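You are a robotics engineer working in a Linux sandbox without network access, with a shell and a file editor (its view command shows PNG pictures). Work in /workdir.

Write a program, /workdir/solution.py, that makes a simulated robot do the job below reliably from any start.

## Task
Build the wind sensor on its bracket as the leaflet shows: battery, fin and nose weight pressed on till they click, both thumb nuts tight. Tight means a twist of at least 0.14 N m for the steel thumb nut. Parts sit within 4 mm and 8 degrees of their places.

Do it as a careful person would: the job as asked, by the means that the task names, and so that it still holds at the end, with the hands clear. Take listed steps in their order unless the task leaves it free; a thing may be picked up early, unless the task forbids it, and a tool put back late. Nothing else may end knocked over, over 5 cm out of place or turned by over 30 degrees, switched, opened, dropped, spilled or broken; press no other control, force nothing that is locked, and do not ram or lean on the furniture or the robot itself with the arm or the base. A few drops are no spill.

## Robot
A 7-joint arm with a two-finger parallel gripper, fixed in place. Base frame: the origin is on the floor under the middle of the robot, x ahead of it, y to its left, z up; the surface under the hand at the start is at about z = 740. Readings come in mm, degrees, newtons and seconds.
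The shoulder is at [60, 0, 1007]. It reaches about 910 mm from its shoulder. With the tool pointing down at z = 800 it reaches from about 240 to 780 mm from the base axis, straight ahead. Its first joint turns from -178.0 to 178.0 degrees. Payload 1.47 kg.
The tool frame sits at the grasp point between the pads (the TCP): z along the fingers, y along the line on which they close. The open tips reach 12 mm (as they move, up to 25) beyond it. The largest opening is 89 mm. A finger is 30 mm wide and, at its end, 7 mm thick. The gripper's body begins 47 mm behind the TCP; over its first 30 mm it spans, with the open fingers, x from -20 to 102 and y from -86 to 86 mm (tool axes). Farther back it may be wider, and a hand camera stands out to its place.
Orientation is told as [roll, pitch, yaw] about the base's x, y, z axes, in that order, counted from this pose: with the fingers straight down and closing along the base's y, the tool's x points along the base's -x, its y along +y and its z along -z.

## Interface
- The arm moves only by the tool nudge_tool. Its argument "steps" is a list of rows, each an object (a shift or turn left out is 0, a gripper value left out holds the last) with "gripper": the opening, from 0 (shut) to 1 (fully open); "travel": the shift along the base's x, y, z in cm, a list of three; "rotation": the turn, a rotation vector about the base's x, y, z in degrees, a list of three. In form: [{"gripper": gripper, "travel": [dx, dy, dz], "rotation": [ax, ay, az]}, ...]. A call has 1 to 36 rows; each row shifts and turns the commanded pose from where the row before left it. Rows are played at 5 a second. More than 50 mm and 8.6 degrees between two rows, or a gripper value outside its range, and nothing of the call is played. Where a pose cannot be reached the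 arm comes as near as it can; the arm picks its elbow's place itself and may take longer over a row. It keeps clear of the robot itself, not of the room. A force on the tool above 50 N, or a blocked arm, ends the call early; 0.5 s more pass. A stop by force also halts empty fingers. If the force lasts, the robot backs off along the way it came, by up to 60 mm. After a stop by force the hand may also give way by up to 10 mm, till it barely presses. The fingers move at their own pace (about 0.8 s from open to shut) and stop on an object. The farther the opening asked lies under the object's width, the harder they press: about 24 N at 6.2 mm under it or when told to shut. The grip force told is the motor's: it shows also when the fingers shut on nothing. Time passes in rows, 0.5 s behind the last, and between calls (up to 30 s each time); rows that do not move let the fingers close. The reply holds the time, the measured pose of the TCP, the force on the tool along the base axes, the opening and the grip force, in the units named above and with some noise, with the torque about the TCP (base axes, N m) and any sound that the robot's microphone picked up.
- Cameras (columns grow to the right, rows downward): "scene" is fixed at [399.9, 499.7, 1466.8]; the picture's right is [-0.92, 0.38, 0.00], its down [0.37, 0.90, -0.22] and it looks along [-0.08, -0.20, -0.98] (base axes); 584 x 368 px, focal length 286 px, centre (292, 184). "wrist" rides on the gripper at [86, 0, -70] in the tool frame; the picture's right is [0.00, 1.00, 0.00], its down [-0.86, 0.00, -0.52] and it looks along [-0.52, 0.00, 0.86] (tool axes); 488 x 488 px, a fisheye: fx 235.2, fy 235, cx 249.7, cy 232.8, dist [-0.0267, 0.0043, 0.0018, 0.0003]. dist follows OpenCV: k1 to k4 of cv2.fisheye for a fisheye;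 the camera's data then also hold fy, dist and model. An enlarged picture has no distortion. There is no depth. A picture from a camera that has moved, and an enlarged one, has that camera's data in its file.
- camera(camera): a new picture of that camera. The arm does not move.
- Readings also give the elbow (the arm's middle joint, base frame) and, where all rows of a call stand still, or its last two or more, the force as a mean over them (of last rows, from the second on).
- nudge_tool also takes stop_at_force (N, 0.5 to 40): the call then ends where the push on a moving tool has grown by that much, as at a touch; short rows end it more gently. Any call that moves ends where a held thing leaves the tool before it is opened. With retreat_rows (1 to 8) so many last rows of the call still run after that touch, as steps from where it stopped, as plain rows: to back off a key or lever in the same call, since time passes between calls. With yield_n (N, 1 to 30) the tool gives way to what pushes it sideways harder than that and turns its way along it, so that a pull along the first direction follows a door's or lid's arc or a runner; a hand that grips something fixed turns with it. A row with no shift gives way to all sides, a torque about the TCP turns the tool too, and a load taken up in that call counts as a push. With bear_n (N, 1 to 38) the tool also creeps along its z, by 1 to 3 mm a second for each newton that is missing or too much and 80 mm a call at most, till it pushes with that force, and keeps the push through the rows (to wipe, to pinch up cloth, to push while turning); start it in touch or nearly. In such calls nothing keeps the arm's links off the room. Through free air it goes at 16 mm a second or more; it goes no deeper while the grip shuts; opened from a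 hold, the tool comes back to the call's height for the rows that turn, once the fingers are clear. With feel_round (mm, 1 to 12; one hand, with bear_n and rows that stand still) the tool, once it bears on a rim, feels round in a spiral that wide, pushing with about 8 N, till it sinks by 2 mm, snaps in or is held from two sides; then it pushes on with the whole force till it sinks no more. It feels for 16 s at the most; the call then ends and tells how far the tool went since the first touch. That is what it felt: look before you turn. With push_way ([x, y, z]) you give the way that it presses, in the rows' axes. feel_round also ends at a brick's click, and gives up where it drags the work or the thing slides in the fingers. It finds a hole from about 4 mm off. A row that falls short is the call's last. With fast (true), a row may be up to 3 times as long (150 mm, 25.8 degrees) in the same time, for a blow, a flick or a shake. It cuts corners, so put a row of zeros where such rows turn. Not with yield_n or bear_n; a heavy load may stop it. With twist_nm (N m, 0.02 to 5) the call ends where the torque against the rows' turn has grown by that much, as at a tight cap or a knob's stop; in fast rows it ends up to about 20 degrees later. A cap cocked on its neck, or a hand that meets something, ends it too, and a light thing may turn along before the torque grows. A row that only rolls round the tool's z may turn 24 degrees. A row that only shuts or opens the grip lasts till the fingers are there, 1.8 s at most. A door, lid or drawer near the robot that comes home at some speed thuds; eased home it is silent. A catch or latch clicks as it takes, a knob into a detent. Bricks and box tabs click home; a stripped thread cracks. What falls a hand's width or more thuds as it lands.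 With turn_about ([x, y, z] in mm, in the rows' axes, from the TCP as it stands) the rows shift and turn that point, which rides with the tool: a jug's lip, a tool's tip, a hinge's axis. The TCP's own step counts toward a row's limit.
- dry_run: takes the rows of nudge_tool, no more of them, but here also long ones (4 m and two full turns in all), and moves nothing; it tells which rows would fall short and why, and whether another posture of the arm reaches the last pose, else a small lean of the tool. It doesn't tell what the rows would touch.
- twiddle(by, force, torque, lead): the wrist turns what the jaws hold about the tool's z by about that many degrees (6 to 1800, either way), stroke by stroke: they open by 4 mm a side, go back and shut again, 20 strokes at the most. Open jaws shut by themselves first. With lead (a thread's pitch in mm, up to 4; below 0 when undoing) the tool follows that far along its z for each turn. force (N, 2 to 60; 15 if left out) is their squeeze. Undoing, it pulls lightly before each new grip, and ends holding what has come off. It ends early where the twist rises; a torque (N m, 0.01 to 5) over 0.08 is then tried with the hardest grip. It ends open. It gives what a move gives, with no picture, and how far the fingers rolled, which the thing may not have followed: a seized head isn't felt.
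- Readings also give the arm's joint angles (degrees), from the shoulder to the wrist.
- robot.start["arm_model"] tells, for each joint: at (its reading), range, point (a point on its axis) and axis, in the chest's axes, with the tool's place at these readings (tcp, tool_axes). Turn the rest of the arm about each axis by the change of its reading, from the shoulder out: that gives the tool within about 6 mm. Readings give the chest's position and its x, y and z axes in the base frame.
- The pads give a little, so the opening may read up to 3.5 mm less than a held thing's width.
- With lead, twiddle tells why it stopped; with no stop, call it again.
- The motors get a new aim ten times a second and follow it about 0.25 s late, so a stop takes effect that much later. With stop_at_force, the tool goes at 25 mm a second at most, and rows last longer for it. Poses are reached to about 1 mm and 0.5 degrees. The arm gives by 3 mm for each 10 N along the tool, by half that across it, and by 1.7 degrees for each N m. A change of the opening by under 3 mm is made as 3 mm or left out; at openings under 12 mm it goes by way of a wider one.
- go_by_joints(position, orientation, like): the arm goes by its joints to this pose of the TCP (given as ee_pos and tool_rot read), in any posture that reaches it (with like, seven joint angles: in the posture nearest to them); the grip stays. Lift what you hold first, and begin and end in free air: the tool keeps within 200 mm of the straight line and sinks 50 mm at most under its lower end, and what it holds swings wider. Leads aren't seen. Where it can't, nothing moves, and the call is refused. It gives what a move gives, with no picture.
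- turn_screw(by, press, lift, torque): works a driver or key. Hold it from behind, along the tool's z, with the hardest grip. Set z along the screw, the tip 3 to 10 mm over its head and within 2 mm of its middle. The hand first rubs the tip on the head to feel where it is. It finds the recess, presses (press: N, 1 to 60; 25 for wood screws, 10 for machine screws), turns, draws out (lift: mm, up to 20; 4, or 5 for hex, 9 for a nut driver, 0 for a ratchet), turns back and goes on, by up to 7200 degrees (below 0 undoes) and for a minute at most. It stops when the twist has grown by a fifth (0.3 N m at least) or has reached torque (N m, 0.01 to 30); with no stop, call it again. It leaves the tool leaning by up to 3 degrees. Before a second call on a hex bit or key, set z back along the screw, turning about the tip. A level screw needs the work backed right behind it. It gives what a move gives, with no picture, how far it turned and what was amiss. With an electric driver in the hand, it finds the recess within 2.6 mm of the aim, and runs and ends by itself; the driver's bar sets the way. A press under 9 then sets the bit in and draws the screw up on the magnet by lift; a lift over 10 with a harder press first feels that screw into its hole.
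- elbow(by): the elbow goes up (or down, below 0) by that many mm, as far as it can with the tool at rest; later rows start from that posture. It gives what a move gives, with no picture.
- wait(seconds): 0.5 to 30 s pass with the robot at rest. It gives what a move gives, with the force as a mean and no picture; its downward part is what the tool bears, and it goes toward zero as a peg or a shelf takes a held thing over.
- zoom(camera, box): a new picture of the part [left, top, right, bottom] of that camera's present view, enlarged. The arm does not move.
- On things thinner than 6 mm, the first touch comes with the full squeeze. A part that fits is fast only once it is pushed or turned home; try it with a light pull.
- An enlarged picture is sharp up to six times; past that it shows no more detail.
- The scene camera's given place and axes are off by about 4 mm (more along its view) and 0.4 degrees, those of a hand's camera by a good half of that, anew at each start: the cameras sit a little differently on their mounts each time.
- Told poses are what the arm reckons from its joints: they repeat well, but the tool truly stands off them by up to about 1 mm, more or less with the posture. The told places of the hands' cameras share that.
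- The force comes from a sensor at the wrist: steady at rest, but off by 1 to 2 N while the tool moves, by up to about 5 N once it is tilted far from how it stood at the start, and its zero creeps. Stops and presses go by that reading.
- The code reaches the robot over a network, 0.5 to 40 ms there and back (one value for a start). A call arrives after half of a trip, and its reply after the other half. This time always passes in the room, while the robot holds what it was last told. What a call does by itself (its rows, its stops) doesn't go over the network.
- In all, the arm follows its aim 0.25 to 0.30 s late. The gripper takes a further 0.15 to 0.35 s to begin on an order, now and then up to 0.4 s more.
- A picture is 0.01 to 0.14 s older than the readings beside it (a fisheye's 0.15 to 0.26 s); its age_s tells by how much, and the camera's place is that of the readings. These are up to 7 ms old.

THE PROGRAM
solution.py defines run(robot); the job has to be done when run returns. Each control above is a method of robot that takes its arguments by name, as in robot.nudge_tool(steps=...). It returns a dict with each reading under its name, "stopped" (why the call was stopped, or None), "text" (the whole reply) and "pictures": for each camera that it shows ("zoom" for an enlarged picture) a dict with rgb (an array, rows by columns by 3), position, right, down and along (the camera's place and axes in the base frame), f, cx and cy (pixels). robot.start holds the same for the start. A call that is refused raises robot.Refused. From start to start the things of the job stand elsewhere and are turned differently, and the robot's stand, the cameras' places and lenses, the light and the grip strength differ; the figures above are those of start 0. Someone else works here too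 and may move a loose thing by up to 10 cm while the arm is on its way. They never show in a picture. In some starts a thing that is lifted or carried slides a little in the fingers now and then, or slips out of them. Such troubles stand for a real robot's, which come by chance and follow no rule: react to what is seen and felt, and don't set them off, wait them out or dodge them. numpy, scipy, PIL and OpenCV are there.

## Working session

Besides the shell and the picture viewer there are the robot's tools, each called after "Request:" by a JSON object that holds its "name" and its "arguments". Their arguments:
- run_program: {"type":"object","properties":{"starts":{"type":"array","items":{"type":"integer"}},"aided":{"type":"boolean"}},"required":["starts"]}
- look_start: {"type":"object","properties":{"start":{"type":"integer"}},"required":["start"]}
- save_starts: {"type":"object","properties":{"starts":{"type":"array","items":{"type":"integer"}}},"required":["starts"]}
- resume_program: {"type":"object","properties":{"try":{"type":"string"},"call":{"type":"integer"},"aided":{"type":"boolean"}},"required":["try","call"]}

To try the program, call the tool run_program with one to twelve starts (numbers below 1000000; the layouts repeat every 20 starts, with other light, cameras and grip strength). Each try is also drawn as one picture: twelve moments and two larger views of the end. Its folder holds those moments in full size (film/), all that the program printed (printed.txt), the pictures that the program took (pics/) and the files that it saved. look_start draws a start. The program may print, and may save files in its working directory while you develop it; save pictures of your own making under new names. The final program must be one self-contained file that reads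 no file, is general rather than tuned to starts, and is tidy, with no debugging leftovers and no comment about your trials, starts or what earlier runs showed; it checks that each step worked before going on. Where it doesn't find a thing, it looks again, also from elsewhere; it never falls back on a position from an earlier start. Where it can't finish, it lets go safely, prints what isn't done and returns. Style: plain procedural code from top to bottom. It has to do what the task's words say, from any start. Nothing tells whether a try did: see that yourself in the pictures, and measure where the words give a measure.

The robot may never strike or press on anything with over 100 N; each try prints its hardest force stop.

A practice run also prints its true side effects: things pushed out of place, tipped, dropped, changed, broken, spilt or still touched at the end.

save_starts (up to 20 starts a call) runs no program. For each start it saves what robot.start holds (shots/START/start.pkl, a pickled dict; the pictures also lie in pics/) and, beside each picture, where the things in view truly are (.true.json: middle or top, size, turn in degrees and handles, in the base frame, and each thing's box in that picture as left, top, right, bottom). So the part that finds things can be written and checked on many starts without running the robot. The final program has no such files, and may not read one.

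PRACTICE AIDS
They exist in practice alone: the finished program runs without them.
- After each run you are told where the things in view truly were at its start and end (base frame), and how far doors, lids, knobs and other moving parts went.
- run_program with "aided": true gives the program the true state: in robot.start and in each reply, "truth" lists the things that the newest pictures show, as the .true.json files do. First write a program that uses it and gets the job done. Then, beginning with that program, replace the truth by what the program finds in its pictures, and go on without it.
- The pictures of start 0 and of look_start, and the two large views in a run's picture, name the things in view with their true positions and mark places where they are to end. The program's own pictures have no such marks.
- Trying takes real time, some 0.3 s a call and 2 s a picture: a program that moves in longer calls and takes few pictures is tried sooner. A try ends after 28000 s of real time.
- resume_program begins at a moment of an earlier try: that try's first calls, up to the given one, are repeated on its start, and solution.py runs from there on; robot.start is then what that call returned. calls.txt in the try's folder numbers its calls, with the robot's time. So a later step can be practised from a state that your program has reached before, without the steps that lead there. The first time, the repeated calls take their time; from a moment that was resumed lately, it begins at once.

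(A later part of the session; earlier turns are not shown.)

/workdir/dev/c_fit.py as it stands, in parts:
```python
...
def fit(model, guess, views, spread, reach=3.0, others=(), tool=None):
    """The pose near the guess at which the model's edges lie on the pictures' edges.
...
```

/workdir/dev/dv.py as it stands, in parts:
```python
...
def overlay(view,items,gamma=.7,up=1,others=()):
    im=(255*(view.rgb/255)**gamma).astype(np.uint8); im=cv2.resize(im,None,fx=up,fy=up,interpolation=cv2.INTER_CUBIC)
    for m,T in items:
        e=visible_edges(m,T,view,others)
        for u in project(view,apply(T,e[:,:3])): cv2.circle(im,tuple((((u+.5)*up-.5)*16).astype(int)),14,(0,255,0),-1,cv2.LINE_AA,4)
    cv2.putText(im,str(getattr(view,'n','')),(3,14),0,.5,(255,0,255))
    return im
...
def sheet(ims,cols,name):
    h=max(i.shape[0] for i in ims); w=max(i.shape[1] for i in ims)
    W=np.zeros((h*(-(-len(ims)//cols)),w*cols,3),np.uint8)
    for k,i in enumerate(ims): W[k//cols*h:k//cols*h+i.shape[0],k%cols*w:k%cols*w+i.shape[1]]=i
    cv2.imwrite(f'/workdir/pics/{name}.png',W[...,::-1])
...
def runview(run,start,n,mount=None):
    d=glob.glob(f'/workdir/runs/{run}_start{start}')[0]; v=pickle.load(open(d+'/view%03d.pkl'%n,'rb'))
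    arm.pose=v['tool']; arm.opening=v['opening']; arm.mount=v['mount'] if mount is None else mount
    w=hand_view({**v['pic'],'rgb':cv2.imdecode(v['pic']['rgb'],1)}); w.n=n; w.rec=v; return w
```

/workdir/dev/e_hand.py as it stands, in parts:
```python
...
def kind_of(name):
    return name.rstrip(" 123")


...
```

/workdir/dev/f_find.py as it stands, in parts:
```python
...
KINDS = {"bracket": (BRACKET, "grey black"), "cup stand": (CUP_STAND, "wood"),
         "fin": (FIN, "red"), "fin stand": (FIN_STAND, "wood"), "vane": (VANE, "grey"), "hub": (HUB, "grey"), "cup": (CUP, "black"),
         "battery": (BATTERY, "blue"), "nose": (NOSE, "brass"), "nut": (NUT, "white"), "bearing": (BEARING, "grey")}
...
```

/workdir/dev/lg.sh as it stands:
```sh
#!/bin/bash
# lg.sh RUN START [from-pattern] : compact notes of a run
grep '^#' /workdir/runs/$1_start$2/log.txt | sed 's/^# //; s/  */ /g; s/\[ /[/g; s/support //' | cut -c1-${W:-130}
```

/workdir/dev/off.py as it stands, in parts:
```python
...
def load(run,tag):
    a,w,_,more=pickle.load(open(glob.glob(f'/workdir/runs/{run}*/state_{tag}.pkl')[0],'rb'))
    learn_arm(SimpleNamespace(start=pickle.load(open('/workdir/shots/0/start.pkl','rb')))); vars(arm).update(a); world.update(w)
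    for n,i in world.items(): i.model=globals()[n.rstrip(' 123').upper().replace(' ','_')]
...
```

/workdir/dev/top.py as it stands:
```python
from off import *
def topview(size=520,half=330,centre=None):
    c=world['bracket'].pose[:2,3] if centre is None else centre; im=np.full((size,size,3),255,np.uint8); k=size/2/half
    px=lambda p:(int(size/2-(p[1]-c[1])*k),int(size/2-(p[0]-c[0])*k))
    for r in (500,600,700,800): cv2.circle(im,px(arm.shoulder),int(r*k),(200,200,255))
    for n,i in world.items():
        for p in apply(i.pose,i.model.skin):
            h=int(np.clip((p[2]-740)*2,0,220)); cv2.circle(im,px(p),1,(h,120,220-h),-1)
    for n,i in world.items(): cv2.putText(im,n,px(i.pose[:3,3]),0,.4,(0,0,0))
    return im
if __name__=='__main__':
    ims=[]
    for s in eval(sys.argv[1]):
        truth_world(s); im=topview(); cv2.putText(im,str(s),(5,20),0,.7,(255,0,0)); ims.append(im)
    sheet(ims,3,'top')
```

View /workdir/runs/029_start0/film.png

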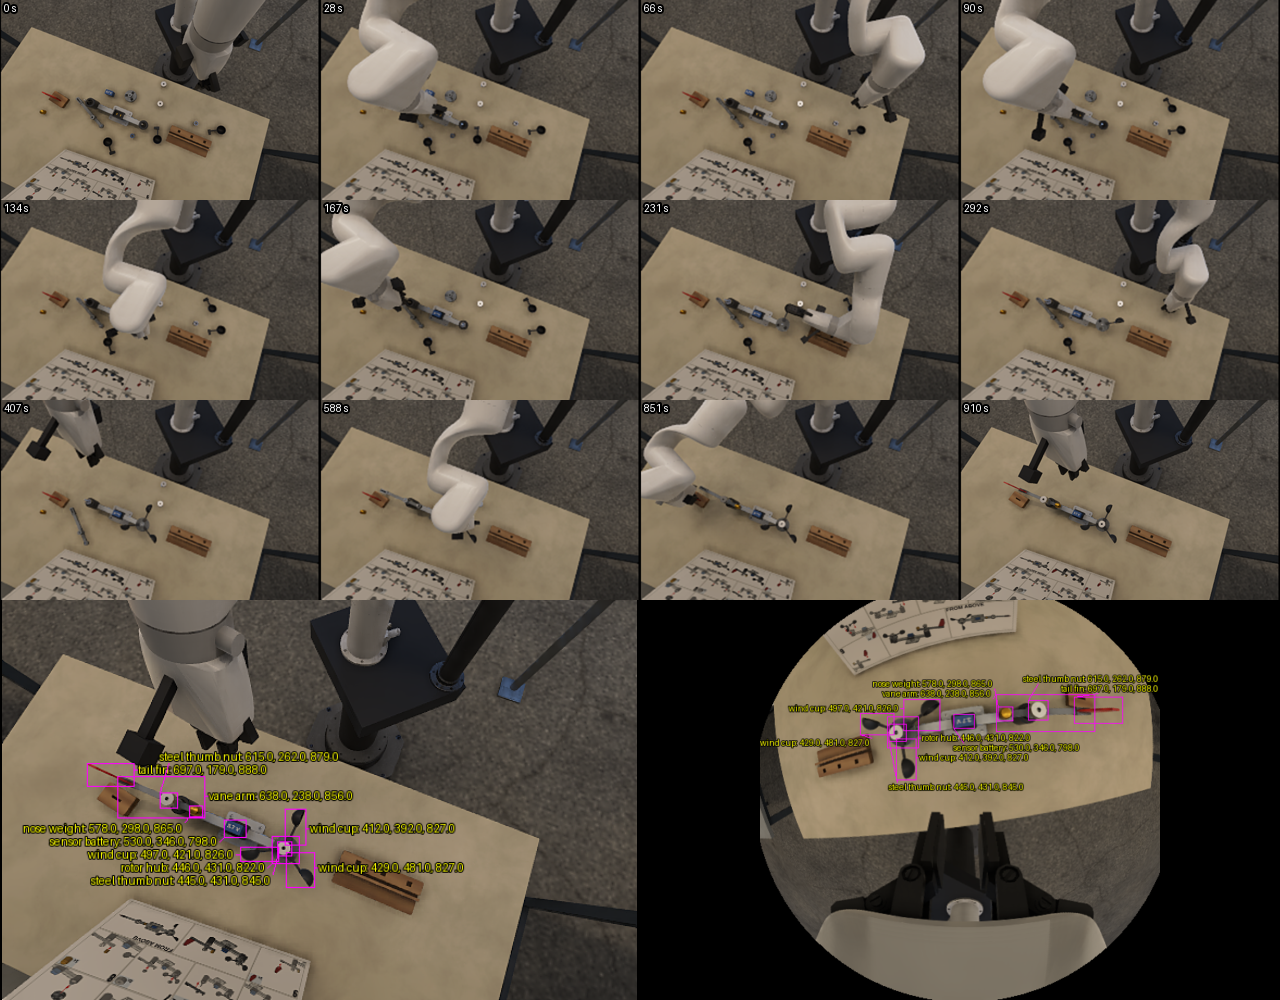

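```bash
cd /workdir/runs; cat > ../dev/raw.sh <<'E'
#!/bin/bash
# raw.sh RUN START FROM TO : calls in short form
awk -v a=$3 -v b=$4 '$1 ~ /^[0-9]+$/ {n=$1} n>=a && n<=b' /workdir/runs/$1_start$2/log.txt | grep -vE '^[0-9]+ (wait|zoom)' | sed -E "s/nudge_tool //; s/real [0-9]+ //; s/'steps': //; s/'//g; s/  */ /g; s/\[ /[/g; s/support //; s/, /,/g; s/push_way: \[0,0,-1\]//; s/\{\}//; s/like: \[[^]]*\]//; s/ t [0-9.]+ / /" | cut -c1-${W:-230}
E
chmod +x ../dev/raw.sh; ../dev/raw.sh 029 0 455 477;  echo; ../dev/lg.sh 029 1 | awk '/checkpoint 7/{p=1} /checkpoint 8/{p=0} p'; echo;  ../dev/lg.sh 029 2 | awk '/checkpoint 7/{p=1} /checkpoint 8/{p=0} p'
```

```text
# measure fin 122 [0.15 0.12 0.23 0.09 -0.11 -0.11] 1.00
456 {(1,[-0.14,0.31,-1.47],[0.03,0.13,0.12])} [689.0,178.3,905.1] [0.2,10.9,130.9] [0.0,-0.3,0.3] [-0.03,-0.04,0.0] 4.1 22.1 [20.0,36.3,-1.4,77.6,-10.6,62.5,72.6]  
457 {(9,[-0.35,0.21,-8.48],[-0.0,0.0,0.0]),stop_at_force: 3} [689.2,177.6,901.7] [0.2,10.9,130.9] [0.1,-0.7,1.3] [0.0,-0.07,0.0] 4.1 21.4 [20.0,36.5,-1.4,78.0,-10.6,62.0,72.7] {stopped: stopped in row 7: the force on the tool chan
# felt [1.19 0.48 10.99 0.3 -0.17 0.01] [0.1,-0.7,1.3]
458 {(4,[0.0,0.0,0.0],[0.0,0.0,0.0]),bear_n: 4,,yield_n: 1} [689.1,177.4,900.9] [0.1,11.0,130.9] [0.5,-1.3,2.6] [0.02,-0.08,0.01] 4.1 21.6 [20.0,36.4,-1.5,78.2,-10.6,61.7,72.7] {mean force: [0.41,-1.07,2.42]} 
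# borne [1.37 0.35 10.2 0.4 -0.27 0.03] [0.5,-1.3,2.6]
459 {(4,[0.0,0.0,0.0],[0.0,0.0,0.0]),bear_n: 4,,yield_n: 1} [689.2,177.0,896.0] [0.4,10.7,130.9] [0.6,-1.2,0.3] [-0.03,-0.11,0.01] 4.1 22.1 [19.8,37.0,-1.4,78.0,-10.4,61.7,72.6] {mean force: [0.51,-1.23,0.79]} 
# borne [1.76 0.04 5.32 0.1 0.03 -0.04] [0.6,-1.2,0.3]
460 {(8,[0.0,0.0,0.0],[0.0,0.0,0.0]),bear_n: 12,} [691.4,178.7,890.0] [-0.2,10.5,130.9] [-0.6,-0.3,11.8] [0.06,0.11,0.04] 4.1 21.6 [19.7,37.6,-1.3,78.2,-10.2,60.5,72.5] {mean force: [-0.63,-0.94,8.68]} 
461 {(8,[0.0,0.0,0.0],[0.0,0.0,0.0]),bear_n: 19,} [691.9,178.6,888.3] [-0.4,10.5,131.0] [-1.2,-0.7,17.7] [0.08,0.16,0.13] 4.1 21.8 [19.6,37.6,-1.3,78.6,-10.2,59.8,72.4] {mean force: [-1.35,-0.92,16.71],heard: snap} 
462 {(1,[0.0,0.0,0.0],[0.0,0.0,0.0])} [692.2,178.3,891.5] [0.6,10.8,130.8] [-0.5,-0.4,0.2] [0.04,-0.08,0.01] 14.0 0.1 [20.1,38.1,-1.6,76.9,-10.5,61.8,72.8] {mean force: [-0.5,-0.29,0.39]} 
463 {(4,[-4.73,5.72,39.31],[0.0,0.0,0.0])} [684.5,183.1,913.6] [0.5,10.8,130.8] [-0.5,-0.2,0.2] [0.02,-0.08,0.02] 14.0 0.1 [20.7,35.7,-1.6,77.2,-10.4,64.1,73.1]  
# measure vane 123 [0.83 -0.85 0.36 -0.09 -0.64 1.94] 0.72
# measure fin 124 [-4.91 -4.29 -1.21 0.08 -0.92 -1.47] 0.97
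# sits fin [-4.91 -4.29 -1.21 0.08 -0.92 -1.47] 0.9199988595706126
# TROUBLE the fin doesnt sit right
467 {(1,[0.0,0.0,0.0],[0.0,0.0,0.0])} [684.5,183.3,913.7] [0.6,10.8,130.8] [-0.5,-0.1,0.3] [0.02,-0.08,0.02] 16.7 0.0 [20.8,35.7,-1.6,77.2,-10.4,64.1,73.1] {mean force: [-0.52,-0.03,0.26]} 
468 {(2,[1.62,-4.21,15.54],[8.49,7.95,0.31])} [685.9,179.9,929.3] [0.6,-0.9,131.2] [0.1,0.2,-0.1] [-0.03,0.01,-0.01] 16.7 0.1 [14.4,40.0,2.3,66.1,-0.9,74.9,65.2]  
# measure fin 125 [-0.59 -0.32 -0.21 0.58 -0.86 0.89] 0.98
471 {(1,[-1.77,0.17,-11.92],[-0.25,-1.01,0.89])} [684.0,179.2,917.2] [0.4,0.0,132.3] [-0.5,0.2,-0.3] [-0.04,-0.08,0.0] 16.7 0.1 [14.6,39.1,2.2,69.8,-1.6,71.5,64.6]  
472 {(7,[-0.04,0.02,-27.99],[0.0,-0.0,-0.0]),stop_at_force: 6} [683.8,178.8,888.9] [0.4,0.0,132.3] [-0.3,0.4,0.3] [-0.08,-0.06,0.0] 16.7 0.0 [14.7,40.1,2.1,72.7,-1.6,67.6,64.6]  
473 {(1,[0.0,0.0,0.0],[0.0,0.0,0.0])} [685.6,180.1,889.5] [0.0,0.2,131.3] [4.1,3.0,0.2] [-0.06,-0.23,-0.55] 4.9 22.4 [14.8,40.0,1.9,72.8,-1.5,67.0,65.6] {mean force: [2.08,1.76,0.17]} 
474 {(1,[0.0,0.0,0.0],[0.0,0.0,0.0])} [686.6,181.1,889.6] [-0.3,0.3,130.9] [-0.1,0.6,0.2] [-0.1,-0.02,0.0] 14.9 0.0 [14.9,40.1,1.9,72.8,-1.5,66.7,66.0] {mean force: [-0.05,0.73,0.22]} 
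475 {(4,[-0.17,0.03,40.0],[-0.0,-0.0,-0.0])} [684.0,179.3,929.4] [0.3,0.1,131.9] [0.0,0.3,-0.4] [-0.06,-0.01,-0.01] 14.9 0.1 [14.9,38.8,1.9,68.3,-1.5,73.2,64.9]  
# measure vane 126 [0.97 -1.18 -0.23 -0.06 0.49 -0.4 ] 0.81

checkpoint 7 393
swing hub 41.62926413393963 cup 2 3.204646024134907
measure hub 112 [-0.06 -0.33 -0.16 -0.16 -0.02 -0.53] 0.96
measure hub 113 [0.42 -0.39 -0.14 -0.2 -0.01 -1.54] 0.94
plan vane 0.05589903599962788 0.0 0 [0. 0. 0.]
measure vane 114 [-0.16 -0.93 -0.47 0. 0. 0.14] 0.79
measure vane 115 [-0.84 -1.41 -2.36 -0.31 -0.76 0.46] 0.79
measure vane 116 [-0.13 -0.19 -0.21 -0.55 -0. -0.01] 0.79
measure bracket 117 [0.09 -0.05 -0.04 0. 0. 0. ] 0.96
measure vane 118 [0.06 -0.12 -0.09 -0.15 -0.33 0.13] 0.83
felt [-0.4 -0.52 34.16 -0.18 0.15 -0.13] [-0.4, 0.6, -0.2]
borne [-0.6 -0.52 34.06 -0.18 0.15 -0.13] [-2.2, 0.3, 3.8]
borne [-0.9 -1.22 29.16 -0.18 0.15 -0.13] [-0.1, 0.2, -0.5]
borne [-1.06 -0.83 22.65 0.5 -0.04 -0.14] [-0.3, 1.2, -0.1]
measure vane 119 [-0.01 0.01 0.02 0.13 0.04 0.03] 0.84
measure bracket 120 [0.04 0.1 0.08 0. 0. 0. ] 0.95
measure vane 121 [0.02 0.07 0.06 -0.02 0.12 -0.08] 0.85
felt [-0.03 -0.48 34.35 0.04 -0.09 0.33] [-0.7, 0.1, 0.5]
borne [-0.33 -0.45 34.15 0.07 0.05 0.33] [-2.1, 0.8, 3.9]
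borne [-0.87 -1.22 33.15 0.12 -0.04 0.33] [-0.6, 0.4, 2.7]
borne [-0.73 -1.48 26.45 0.04 -0.09 0.33] [-0.1, 0.3, -0.4]
measure vane 122 [-0.01 -0.01 0. -0.07 -0.07 0.01] 0.85
measure bracket 123 [-0.05 -0.33 0.12 0. 0. 0. ] 0.98
measure vane 124 [0.01 -0. 0.01 0.05 0.09 -0.02] 0.84
felt [-0.08 -0.64 33.95 0.02 -0.07 -0.18] [-0.7, 0.7, 0.2]
borne [-0.42 -0.98 31.55 0.11 -0.02 -0.18] [-1.0, 1.3, 0.2]
borne [-0.5 -1.23 25.75 -0.38 -0.17 -0.18] [0.2, 0.5, -0.6]
borne [-0.84 -1.06 19.15 -0.29 -0.13 -0.18] [-0.1, 1.0, -0.1]
TROUBLE the vane doesn't go in
measure vane 125 [-0.06 0.01 -0.01 0.09 0.15 -0.02] 0.83
measure vane 126 [0.07 -0.14 -0.06 0.06 -0.18 0.1 ] 0.83
measure vane 127 [0.81 1.38 -0.72 0. 0. -0.56] 0.77
plan vane 0.24417025138559226 0.0 0 [0. 0. 0.]
measure vane 128 [-0.08 0.29 0.18 0. 0. 0.01] 0.81
measure vane 129 [0.06 0.12 0.61 0.41 0.43 0.22] 0.80
measure vane 130 [0.32 0.1 0.26 0.25 0.26 -0.01] 0.84
measure bracket 131 [0.06 0.04 0.06 0. 0. 0. ] 0.93
measure vane 132 [-0.79 -0.04 0.11 -0.29 -1.04 -0.01] 0.80
felt [-0.98 -0.39 9.26 -0.13 -0.05 0.01] [-0.1, 1.2, -0.8]
borne [-0.67 0.11 3.56 -0.13 -0.05 0.01] [-0.2, 0.4, -0.3]
borne [-0.88 -0.12 -0.04 -0.03 -0.05 0. ] [-1.8, 0.4, 4.2]
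measure vane 133 [-2.02 0.55 0.33 1.62 1.79 -0.78] 0.76
sits vane [-2.02 0.55 0.33 1.62 1.79 -0.78] 2.4149756549621952

checkpoint 7 322
swing hub -5.177879874158663 cup 2 3.3151821763633293
measure hub 90 [0.03 0.46 0.76 -0.07 -0.05 -0.65] 0.97
measure hub 91 [0.6 -0.03 0.24 -0.04 0.06 0.2 ] 0.97
plan vane 0.34081738935147055 0.0 0 [0. 0. 0.]
measure vane 92 [-1.1 1.63 0.89 0. 0. -0.05] 0.70
measure vane 93 [0.03 -0.57 0.48 -1.82 -0.11 -0.13] 0.75
measure vane 94 [-0.16 -0. -0.01 -0.64 0.3 0.09] 0.79
measure bracket 95 [0.16 -1.17 0.04 0. 0. -0. ] 0.98
measure vane 96 [0.06 -0.05 -0.09 -0.08 -0. 0.01] 0.78
felt [-0.99 0.1 36.74 0.07 0.08 0.15] [0.0, 0.1, 0.5]
borne [-1.26 0.04 36.34 0.27 0.18 0.15] [-0.3, 0.9, 2.7]
borne [-1.32 -0.3 28.14 0.07 -0.02 0.15] [0.7, 0.1, 0.0]
borne [-1.42 -0.2 21.14 0.07 -0.02 0.15] [0.1, -0.1, -0.2]
measure vane 97 [-0.1 0.03 0.07 0.02 0.1 0. ] 0.77
measure bracket 98 [0.01 0.03 -0. 0. 0. -0. ] 0.99
measure vane 99 [0.07 -0.05 -0.05 -0.09 0.04 0.02] 0.77
felt [-1. -0.12 36.66 -0.1 0.33 0.18] [-1.0, 1.6, 0.8]
borne [-1.23 -0.55 33.66 -0. 0.23 0.18] [-0.2, 0.5, 0.2]
borne [-1.27 -0.35 27.26 -0. 0.13 0.18] [0.3, 0.0, -0.3]
borne [-1.49 -0.29 20.26 -0.2 0.03 -0.33] [2.9, 1.3, -0.4]
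measure vane 100 [0.11 -0. -0.06 -0.05 -0.04 -0.01] 0.77
measure bracket 101 [-0.2 -0.04 -0.05 0. 0. -0. ] 0.99
measure vane 102 [-0.18 0.05 0.12 0.22 0.03 -0.02] 0.74
felt [-1.14 -0.14 36.97 -0.23 0.12 0.24] [-1.2, 1.9, 1.0]
borne [-0.94 -0.54 34.37 -0.23 0.12 0.14] [0.2, 1.4, -1.0]
borne [-1.07 0.03 27.17 -0.13 0.02 0.14] [0.4, 0.1, -0.1]
borne [-1.27 -0.17 19.67 -0.13 0.02 0.14] [0.1, -0.4, -0.3]
TROUBLE the vane doesn't go in
measure vane 103 [0.03 -0.1 0.02 -0.24 0.05 0.08] 0.76
measure vane 104 [0.07 0.13 -0.19 0.75 0.06 -0.12] 0.74
measure vane 105 [0.05 -0.21 0.41 0. 0. 0.14] 0.76
plan vane 0.2767609227792684 0.0 0 [0. 0. 0.]
measure vane 106 [-0.03 -0.15 1.04 0. 0. 0.01] 0.82
measure vane 107 [-0.62 0.15 -0.11 0.11 -0.27 -0.28] 0.86
measure vane 108 [0.02 -0.18 -0.04 -0.71 0.12 0.07] 0.84
measure bracket 109 [0.1 0.09 0.09 0. 0. -0. ] 0.95
measure vane 110 [-0.05 -0.01 0.14 0.11 0. -0.04] 0.81
felt [-0.82 -0.13 36.01 -0.14 -0.06 -0.07] [-0.3, 0.3, -0.4]
borne [-0.84 -0.47 30.51 -0.05 -0.03 -0.07] [1.0, 1.6, -0.7]
borne [-0.92 -0.43 22.81 -0.14 -0.06 -0.07] [-0.1, -0.1, -0.4]
borne [-1.02 -0.43 16.31 -0.14 -0.06 -0.07] [0.0, -0.6, -0.3]
measure vane 111 [0.03 0. -0.08 0.05 -0.02 0. ] 0.82
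measure bracket 112 [0.11 0.01 0.08 0. 0. -0. ] 0.93
measure vane 113 [0.07 0.01 -0.03 -0.08 -0.08 -0.04] 0.80
felt [-1.03 -0. 35.22 0.16 0.14 -0.1 ] [-1.0, 1.7, -0.9]
borne [-0.97 0.02 29.32 0.19 0.04 -0.1 ] [-0.4, 0.2, -0.2]
borne [-0.97 -0.38 21.72 0.19 0.04 -0.1 ] [0.3, -0.3, -0.4]
borne [-1.27 -0.18 15.32 0.19 0.04 -0.1 ] [0.1, -0.5, -0.2]
measure vane 114 [-0.06 -0.05 -0. -0.17 0.09 0.04] 0.85
measure bracket 115 [0.04 -0.1 0.08 0. 0. -0. ] 0.95
measure vane 116 [-0.03 0.01 0.03 0.07 0.03 0.01] 0.82
felt [-1.13 -0.39 35.96 -0.3 0.06 0.04] [0.3, 1.5, -0.7]
borne [-1.03 -0.39 29.76 -0.3 0.06 -0.06] [0.2, 0.4, -0.2]
borne [-1.26 0.13 22.46 -0.27 -0.04 -0.06] [-0.1, -0.3, -0.3]
borne [-0.86 -0.17 15.16 -0.27 -0.04 -0.06] [0.5, -0.3, -0.1]
TROUBLE the vane doesn't go in
measure vane 117 [-0.11 0.01 0.05 0.04 0.21 0.06] 0.81
measure vane 118 [0.12 0.12 -0.06 0.23 -0.22 -0.08] 0.81
measure vane 119 [-0.44 -0.52 1.14 0. 0. 0.27] 0.84
plan vane 0.1778516180182605 0.0 0 [0. 0. 0.]
measure vane 120 [0.51 1.52 0.46 0. 0. 0.04] 0.76
measure vane 121 [-0.19 -0.34 -0.69 -1.43 0.74 -0.61] 0.83
measure vane 122 [-0.01 -0.15 -0.01 0.11 0.01 0.11] 0.69
measure bracket 123 [-0.23 -0.36 -0.25 0. 0. -0. ] 0.99
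measure vane 124 [-0.04 -0.07 -0.12 0.09 -0.1 0.08] 0.72
felt [-0.18 0.45 0.53 -0.01 0.01 0.19] [0.1, -0.5, 0.9]
measure vane 125 [-1.38 0.11 1.19 -1.58 3.16 0.36] 0.81
sits vane [-1.38 0.11 1.19 -1.58 3.16 0.36] 3.5378936966551198
```

```bash
cd /workdir/runs; ../dev/lg.sh 029 4 | awk '/checkpoint 4/{p=1} p' | head -50; grep -n 'left the tool' 029_start4/log.txt | cut -c1-400
```

```text
checkpoint 4 207
plan cup 1 0.8954463876101868 0.0 0 [0. 0. 0.]
measure cup 1 70 [0.49 0.3 -0.1 0.47 0.21 -0.17] 0.95
measure cup 1 71 [-0.5 -0.11 -0.89 1.28 -0.47 0.09] 0.98
measure cup 1 72 [-0.09 -0.32 0.14 -0.18 0.18 0.13] 0.96
measure hub 73 [0.55 0.43 -0.48 0.2 -0.42 -0.44] 0.92
measure cup 1 74 [0.01 -0.02 0.03 0.06 0.02 0.04] 0.96
felt [-0.1 0.14 -0.82 -0.02 0.12 -0.02] [0.8, 0.8, 2.0]
measure hub 75 [-0.27 -0.03 0.28 0.2 0.21 0.41] 0.75
measure cup 1 76 [0.34 -0.41 -0.71 -1.34 2.78 0.56] 0.99
sits cup 1 [0.34 -0.41 -0.71 -1.34 2.78 0.56] 3.0910419411854324
checkpoint 5 235
plan cup 3 1.5759126684528393 0.0 -75 [0. 0. 0.]
swing hub -75 cup 1 3.8558045041606093
measure hub 77 [-0.3 -0.45 0.47 -0.44 0.3 -0.24] 0.96
measure hub 78 [-1.06 -0.06 0.26 -0.05 -0.03 0.96] 0.96
measure cup 3 79 [0.81 0.6 -0.28 0.65 0.44 -0.41] 0.99
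measure cup 3 80 [-0.38 0.15 -0.3 0.59 0.02 0.07] 0.99
measure cup 3 81 [0.94 -0.18 0.38 10.83 -0.39 -0.29] 0.72
measure hub 82 [0.07 0.24 -0.66 -0.21 -0. -0. ] 0.93
measure cup 3 83 [-0.03 0.21 0.91 0.35 0.94 -0.21] 0.72
felt [-0.74 0.43 16.11 0.25 0.43 0.02] [0.7, 1.1, 3.7]
borne [-0.06 0.3 16.14 -0.05 0.12 0.02] [0.9, 1.3, 4.3]
borne [-0.06 0.3 16.14 -0.05 0.12 0.02] [0.5, 1.2, 4.4]
borne [-0.18 0.28 16.22 -0.15 0.02 0.02] [0.9, 1.2, 2.7]
measure cup 3 84 [-0.36 -0.09 1.68 -0.09 1.92 0.24] 0.79
measure hub 85 [0.47 0.06 0. -0.28 -0.24 29.69] 0.82
measure cup 3 86 [-0.56 -0.89 1. 0.14 1.23 1.55] 0.67
felt [-0.73 -0.99 -4.43 -0.11 -0.42 0.05] [-1.0, -1.2, 4.0]
measure hub 87 [0.57 -0.27 -0.41 0.27 -0.17 0.07] 0.93
measure cup 3 88 [-5.68 -11.31 2.33 1. 2.38 1.27] 0.47
sits cup 3 [0. 0. 0. 0. -0. -0.] 0.0
TROUBLE the cup 3 doesn't sit right
measure hub 89 [0.01 -0.12 0. 0.03 -0.01 0.39] 0.92
measure cup 3 90 [-4.45 -10.1 0.81 -2.97 1.11 -0.09] 0.39
sits cup 3 [0. 0. 0. 0. 0. 0.] 0.0
TROUBLE the cup 3 doesn't sit right
measure hub 91 [0.03 -0.05 -0. 0.02 -0.03 0.19] 0.90
measure cup 3 92 [-4.77 -4.8 1.09 -2.47 0.92 -2.72] 0.37
sits cup 3 [0. -0. 0. -0. -0. 0.] 0.0
TROUBLE the cup 3 doesn't sit right
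measure hub 93 [-0.02 -0. 0. -0.01 0.01 0.2 ] 0.91
measure cup 3 94 [-6.89 -2.4 0.48 -0.98 0.15 -1.28] 0.39
sits cup 3 [0. -0. 0. 0. -0. 0.] 0.0
TROUBLE the cup 3 doesn't sit right
measure hub 95 [-0. 0.02 0. 0.01 0. 0.57] 0.89
measure cup 3 96 [-5.61 -4.29 0.97 -1.56 0.7 -1.13] 0.39
sits cup 3 [-0. 0. 0. 0. 0. -0.] 0.0
TROUBLE the cup 3 doesn't sit right
198:146 go_by_joints {'position': [521.53, -299.09, 969.96], 'orientation': [-0.08, -0.16, 135.34], 'like': [-32.99, 15.39, 0.0, 96.98, 0.09, 67.73, 11.62]} t 181.0 real 238 [490.4, -302.9, 925.0] [-0.1, 0.2, 120.9] [0.2, 1.8, 2.2] [-0.2, -0.04, 0.0] 0.0 22.9 [-30.2, 12.9, -5.4, 108.1, 1.5, 58.8, 22.9] {'heard': 'thud', 'stopped': 'the held thing left the tool; the commanded pose is now the measur
199:# TROUBLE stopped on the way (the held thing left the tool; the commanded pose is now the measured one)
```

View /workdir/runs/029_start4/film.png

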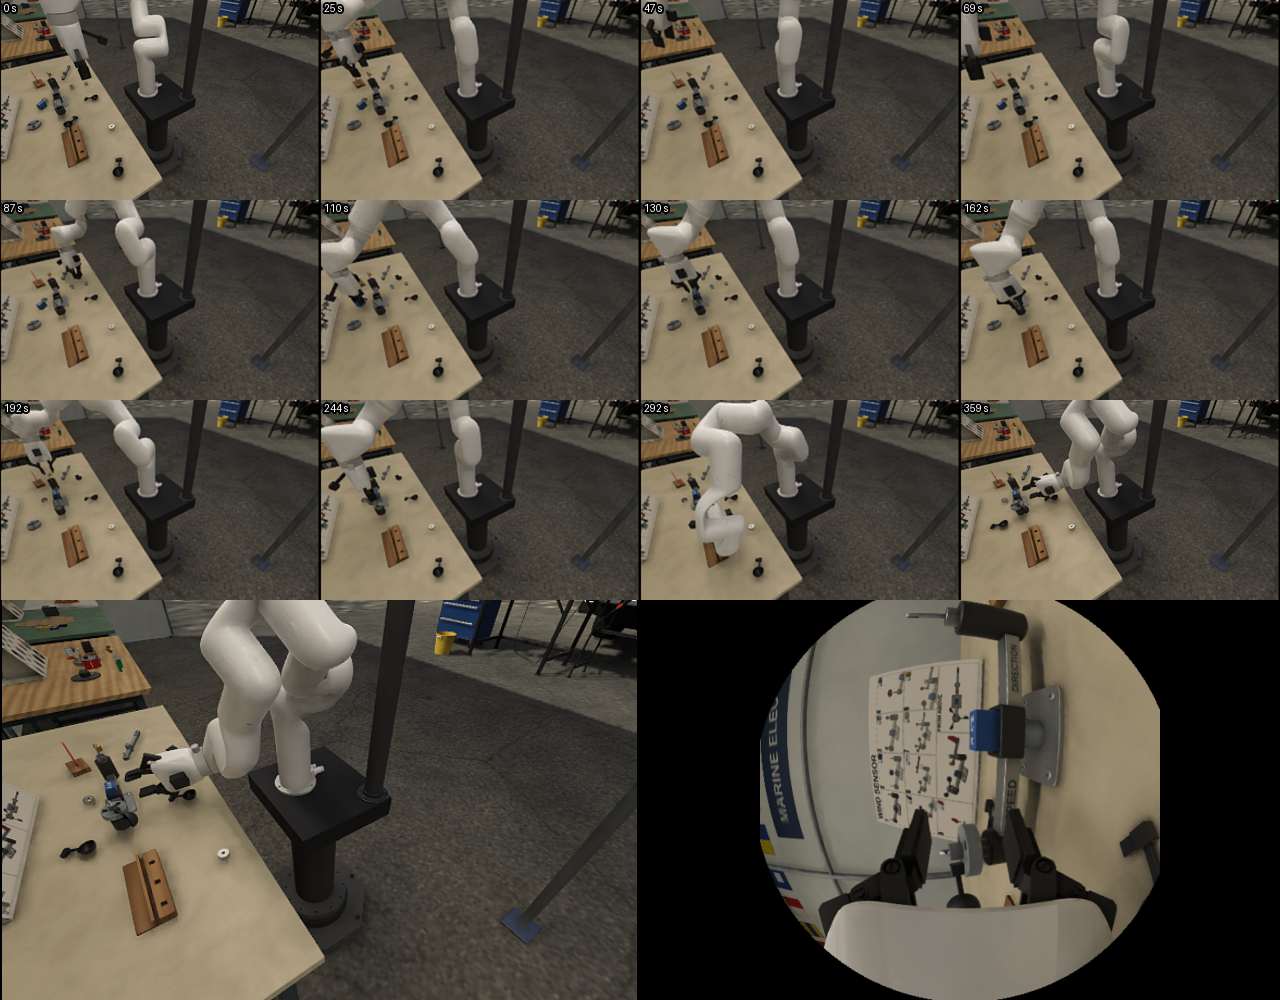

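```bash
cd /workdir/runs; ../dev/lg.sh 029 4 | awk '/checkpoint 2/{p=1} /checkpoint 3/{p=0} p'; W=200 ../dev/raw.sh 029 4 140 150; cd ../dev; sed -n '/def runview/,$p' dv.py; cat > vw.py <<'E'
"vw.py RUN START n1,n2.. [names] : views with the world as it was after the next view"
from off import *
from h_job import *
run,s,ns=sys.argv[1],int(sys.argv[2]),eval(sys.argv[3]); names=sys.argv[4].split(',') if len(sys.argv)>4 else []
ims=[]
for n in ns:
    v=dv.runview(run,s,n)
    try: w=pickle.load(open(f'/workdir/runs/{run}_start{s}/view{n+1:03d}.pkl','rb'))
    except: w=pickle.load(open(f'/workdir/runs/{run}_start{s}/view{n:03d}.pkl','rb'))
    me=pickle.load(open(f'/workdir/runs/{run}_start{s}/view{n:03d}.pkl','rb'))
    items=[(KINDS[kind_of(k)][0],me['tool']@w['in_hand'] if k==w['held']==me['held'] else T) for k,T in w['world'].items() if kind_of(k) in names or k in names]
    im=overlay(v,items); ims.append(cv2.resize(im,None,fx=480/max(im.shape),fy=480/max(im.shape)))
sheet(ims,min(len(ims),4),'vw')
E
python3 vw.py 029 4 '[80,81,82,83,84,85,86,87]' 'cup 3,hub'
```

```text
checkpoint 2 134
plan bearing 2 2.443642686970223 0.0 0 [0. 0. 0.]
measure bearing 2 53 [-0.96 1.09 0.02 0. 0. 0. ] 1.00
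measure bearing 2 54 [-0.12 -0.39 -0.55 -0.11 0.1 0. ] 0.93
TROUBLE stopped on the way (the held thing left the tool; the commanded pose is now the measured one)
pick_out bearing 57 0.74 0.94 1 [519.9 -341.41 739.87] 0
plan bearing 2 5.7749226135466 3.2 0 [0. 0. 0.]
measure bearing 2 58 [-0.47 0.33 0.1 0. 0. 0. ] 1.00
measure bearing 2 59 [-0.16 -0. 0.09 -0.64 -0.46 -0. ] 0.96
measure bearing 2 60 [0.01 0.01 0.13 0.49 0.06 -0. ] 0.99
measure bracket 61 [-0.11 -1.59 0.03 0. 0. 0. ] 0.98
measure bearing 2 62 [-0.08 -0.12 0.13 0.07 0.08 0. ] 0.99
felt [0.02 -0.45 0.09 0.15 0.06 0.1 ] [-0.6, 0.0, 1.6]
measure bearing 2 63 [0.19 0.05 0.2 0.31 -0.12 -0. ] 1.00
sits bearing 2 [-0.19 0.05 0.2 0.26 0.36 150. ] 0.32851065521503603
140 {(1,[-1.09,0.85,-11.93],[-0.01,0.02,-0.03])} [356.4,-281.2,806.6] [0.0,0.0,75.0] [0.0,0.2,0.1] [-0.04,-0.02,-0.01] 34.3 0.0 [-31.9,4.9,-11.4,141.2,1.7,33.9,60.3]  
141 {(8,[-0.02,0.04,-28.01],[-0.0,-0.0,0.0]),stop_at_force: 6} [356.2,-280.7,778.6] [0.0,0.0,75.0] [-0.2,0.3,0.0] [-0.06,-0.03,0.01] 34.3 0.0 [-32.0,9.4,-11.0,141.9,3.6,29.0,58.9]  
142 {(1,[0.0,0.0,0.0],[0.0,0.0,0.0])} [356.2,-280.7,778.8] [0.0,0.0,75.0] [-0.2,0.3,0.2] [-0.06,-0.04,0.0] 21.8 27.6 [-32.0,9.4,-11.0,141.9,3.7,29.0,58.9] {mean force: [-0.25,0.34,0.09]} 
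143 {(3,[0.0,-0.0,20.0],[0.0,0.0,0.0])} [356.3,-280.6,799.2] [0.0,0.0,75.0] [0.1,0.4,-0.3] [-0.07,0.01,0.0] 21.8 27.5 [-31.7,6.1,-11.6,141.5,2.2,32.5,59.9]  
# measure bearing 2 54 [-0.12 -0.39 -0.55 -0.11 0.1 0. ] 0.93
146 go_by_joints {position: [521.53,-299.09,969.96],orientation: [-0.08,-0.16,135.34],} [490.4,-302.9,925.0] [-0.1,0.2,120.9] [0.2,1.8,2.2] [-0.2,-0.04,0.0] 0.0 22.9 [-30.2,12.9,-5.4,108.1,1.5,58.8,22
# TROUBLE stopped on the way (the held thing left the tool; the commanded pose is now the measured one)
149 {(1,[0.0,0.0,0.0],[0.0,0.0,0.0])} [487.3,-304.1,921.1] [0.1,-0.1,120.3] [-0.1,0.3,-0.1] [-0.04,-0.03,-0.01] 32.0 0.0 [-30.2,12.9,-5.6,108.7,1.4,58.6,23.3] {mean force: [-0.1,0.26,-0.09]} 
150 {(4,[-0.03,0.04,40.0],[0.0,0.0,-0.0])} [487.7,-304.0,961.7] [0.1,0.0,120.3] [-0.1,0.3,-0.2] [-0.06,-0.02,-0.01] 32.0 0.1 [-30.0,10.8,-5.8,104.5,1.1,64.7,23.5]  
def runview(run,start,n,mount=None):
    d=glob.glob(f'/workdir/runs/{run}_start{start}')[0]; v=pickle.load(open(d+'/view%03d.pkl'%n,'rb'))
    arm.pose=v['tool']; arm.opening=v['opening']; arm.mount=v['mount'] if mount is None else mount
    w=hand_view({**v['pic'],'rgb':cv2.imdecode(v['pic']['rgb'],1)}); w.n=n; w.rec=v; return w
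```

View /workdir/pics/vw.png

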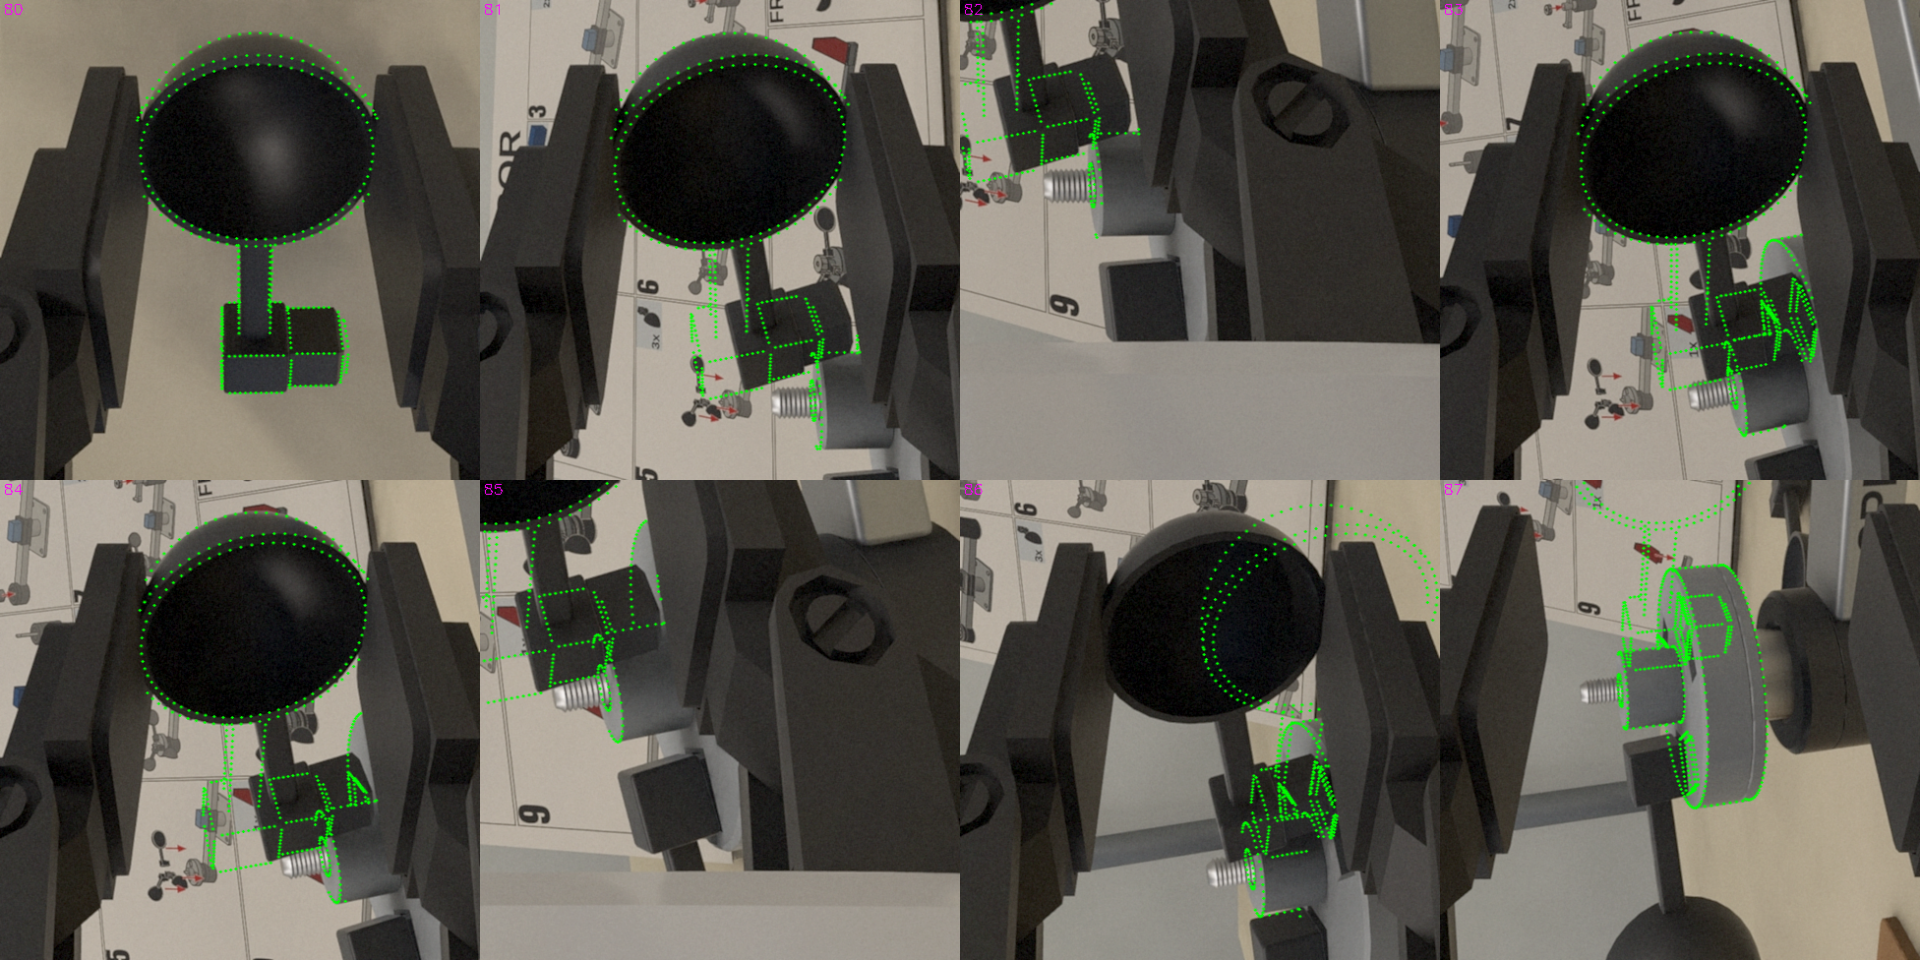

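```bash
cd /workdir/dev
sed -i 's/480/int(os.environ.get("S",480))/g; s/^from off import \*/from off import *\nimport os/; s/min(len(ims),4)/min(len(ims),int(os.environ.get("C",4)))/' vw.py; S=640 C=3 python3 vw.py 029 1 '[114,115,118,127,132,133]' 'vane'; sed -n '/^def bundle/,/^def runview/p' dv.py | tail -22
```

```text
                if len(ed)<4: continue
                import c_fit; old=c_fit.visible_edges; c_fit.visible_edges=lambda *a:ed
                m=edge_matches(model,Tg,view,1.5*w); c_fit.visible_edges=old
                m.raw=np.vstack(raw); m.ids=np.concatenate(ids); m.g=g; M.append(m)
        C=np.array([i[0] for i in info]); E=np.array([i[1] for i in info]); circ=np.array([i[2] for i in info])
        def errors(u):
            U=u[6*G:].reshape(-1,6); Gr=np.where(circ[:,None],U[:,3:4],U[:,3:])*(E>.1)/np.maximum(E,1e-3); Ts=[nudged(T,u[6*g:6*g+6]) for g in range(G)]; o=[]
            for m in M:
                m.points=m.raw+U[m.ids,:3]+(m.raw-C[m.ids])*Gr[m.ids]; o.append(edge_errors(m,Ts[m.g]))
            return np.vstack(o)
        st=np.vstack([m.strength for m in M]); v=settle(errors,st,sp,v,w)
    er=errors(v); ids=np.concatenate([m.ids for m in M]); sup=((abs(er)<.25)*(st>.1)).max(1)
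    for g in range(G): print('group',groups[g][0].n,v[6*g:6*g+6])
    for k in range(ne):
        c,ext,circ,rnd=info[k]; u=v[6*G+6*k:][:6]
        if rnd: print(k,'round',items[k].lo[2],items[k].hi[2],'c',c+u[:3],'r %.2f'%(items[k].radius+u[3]),end=' ')
        elif circ: print(k,'circle c',c+u[:3],'r %.2f'%(norm(items[k][:,:2]-c[:2]).mean()+u[3]),'d',u[[0,1,2,3]],end=' ')
        else: print(k,'edge lo',c+u[:3]-ext-u[3:],'hi',c+u[:3]+ext+u[3:],'d',u,end=' ')
        print('n',(ids==k).sum(),'sup %.2f'%(sup[ids==k].mean() if (ids==k).any() else 0))
    return [nudged(T,v[6*g:6*g+6]) for g in range(G)]

def runview(run,start,n,mount=None):
```

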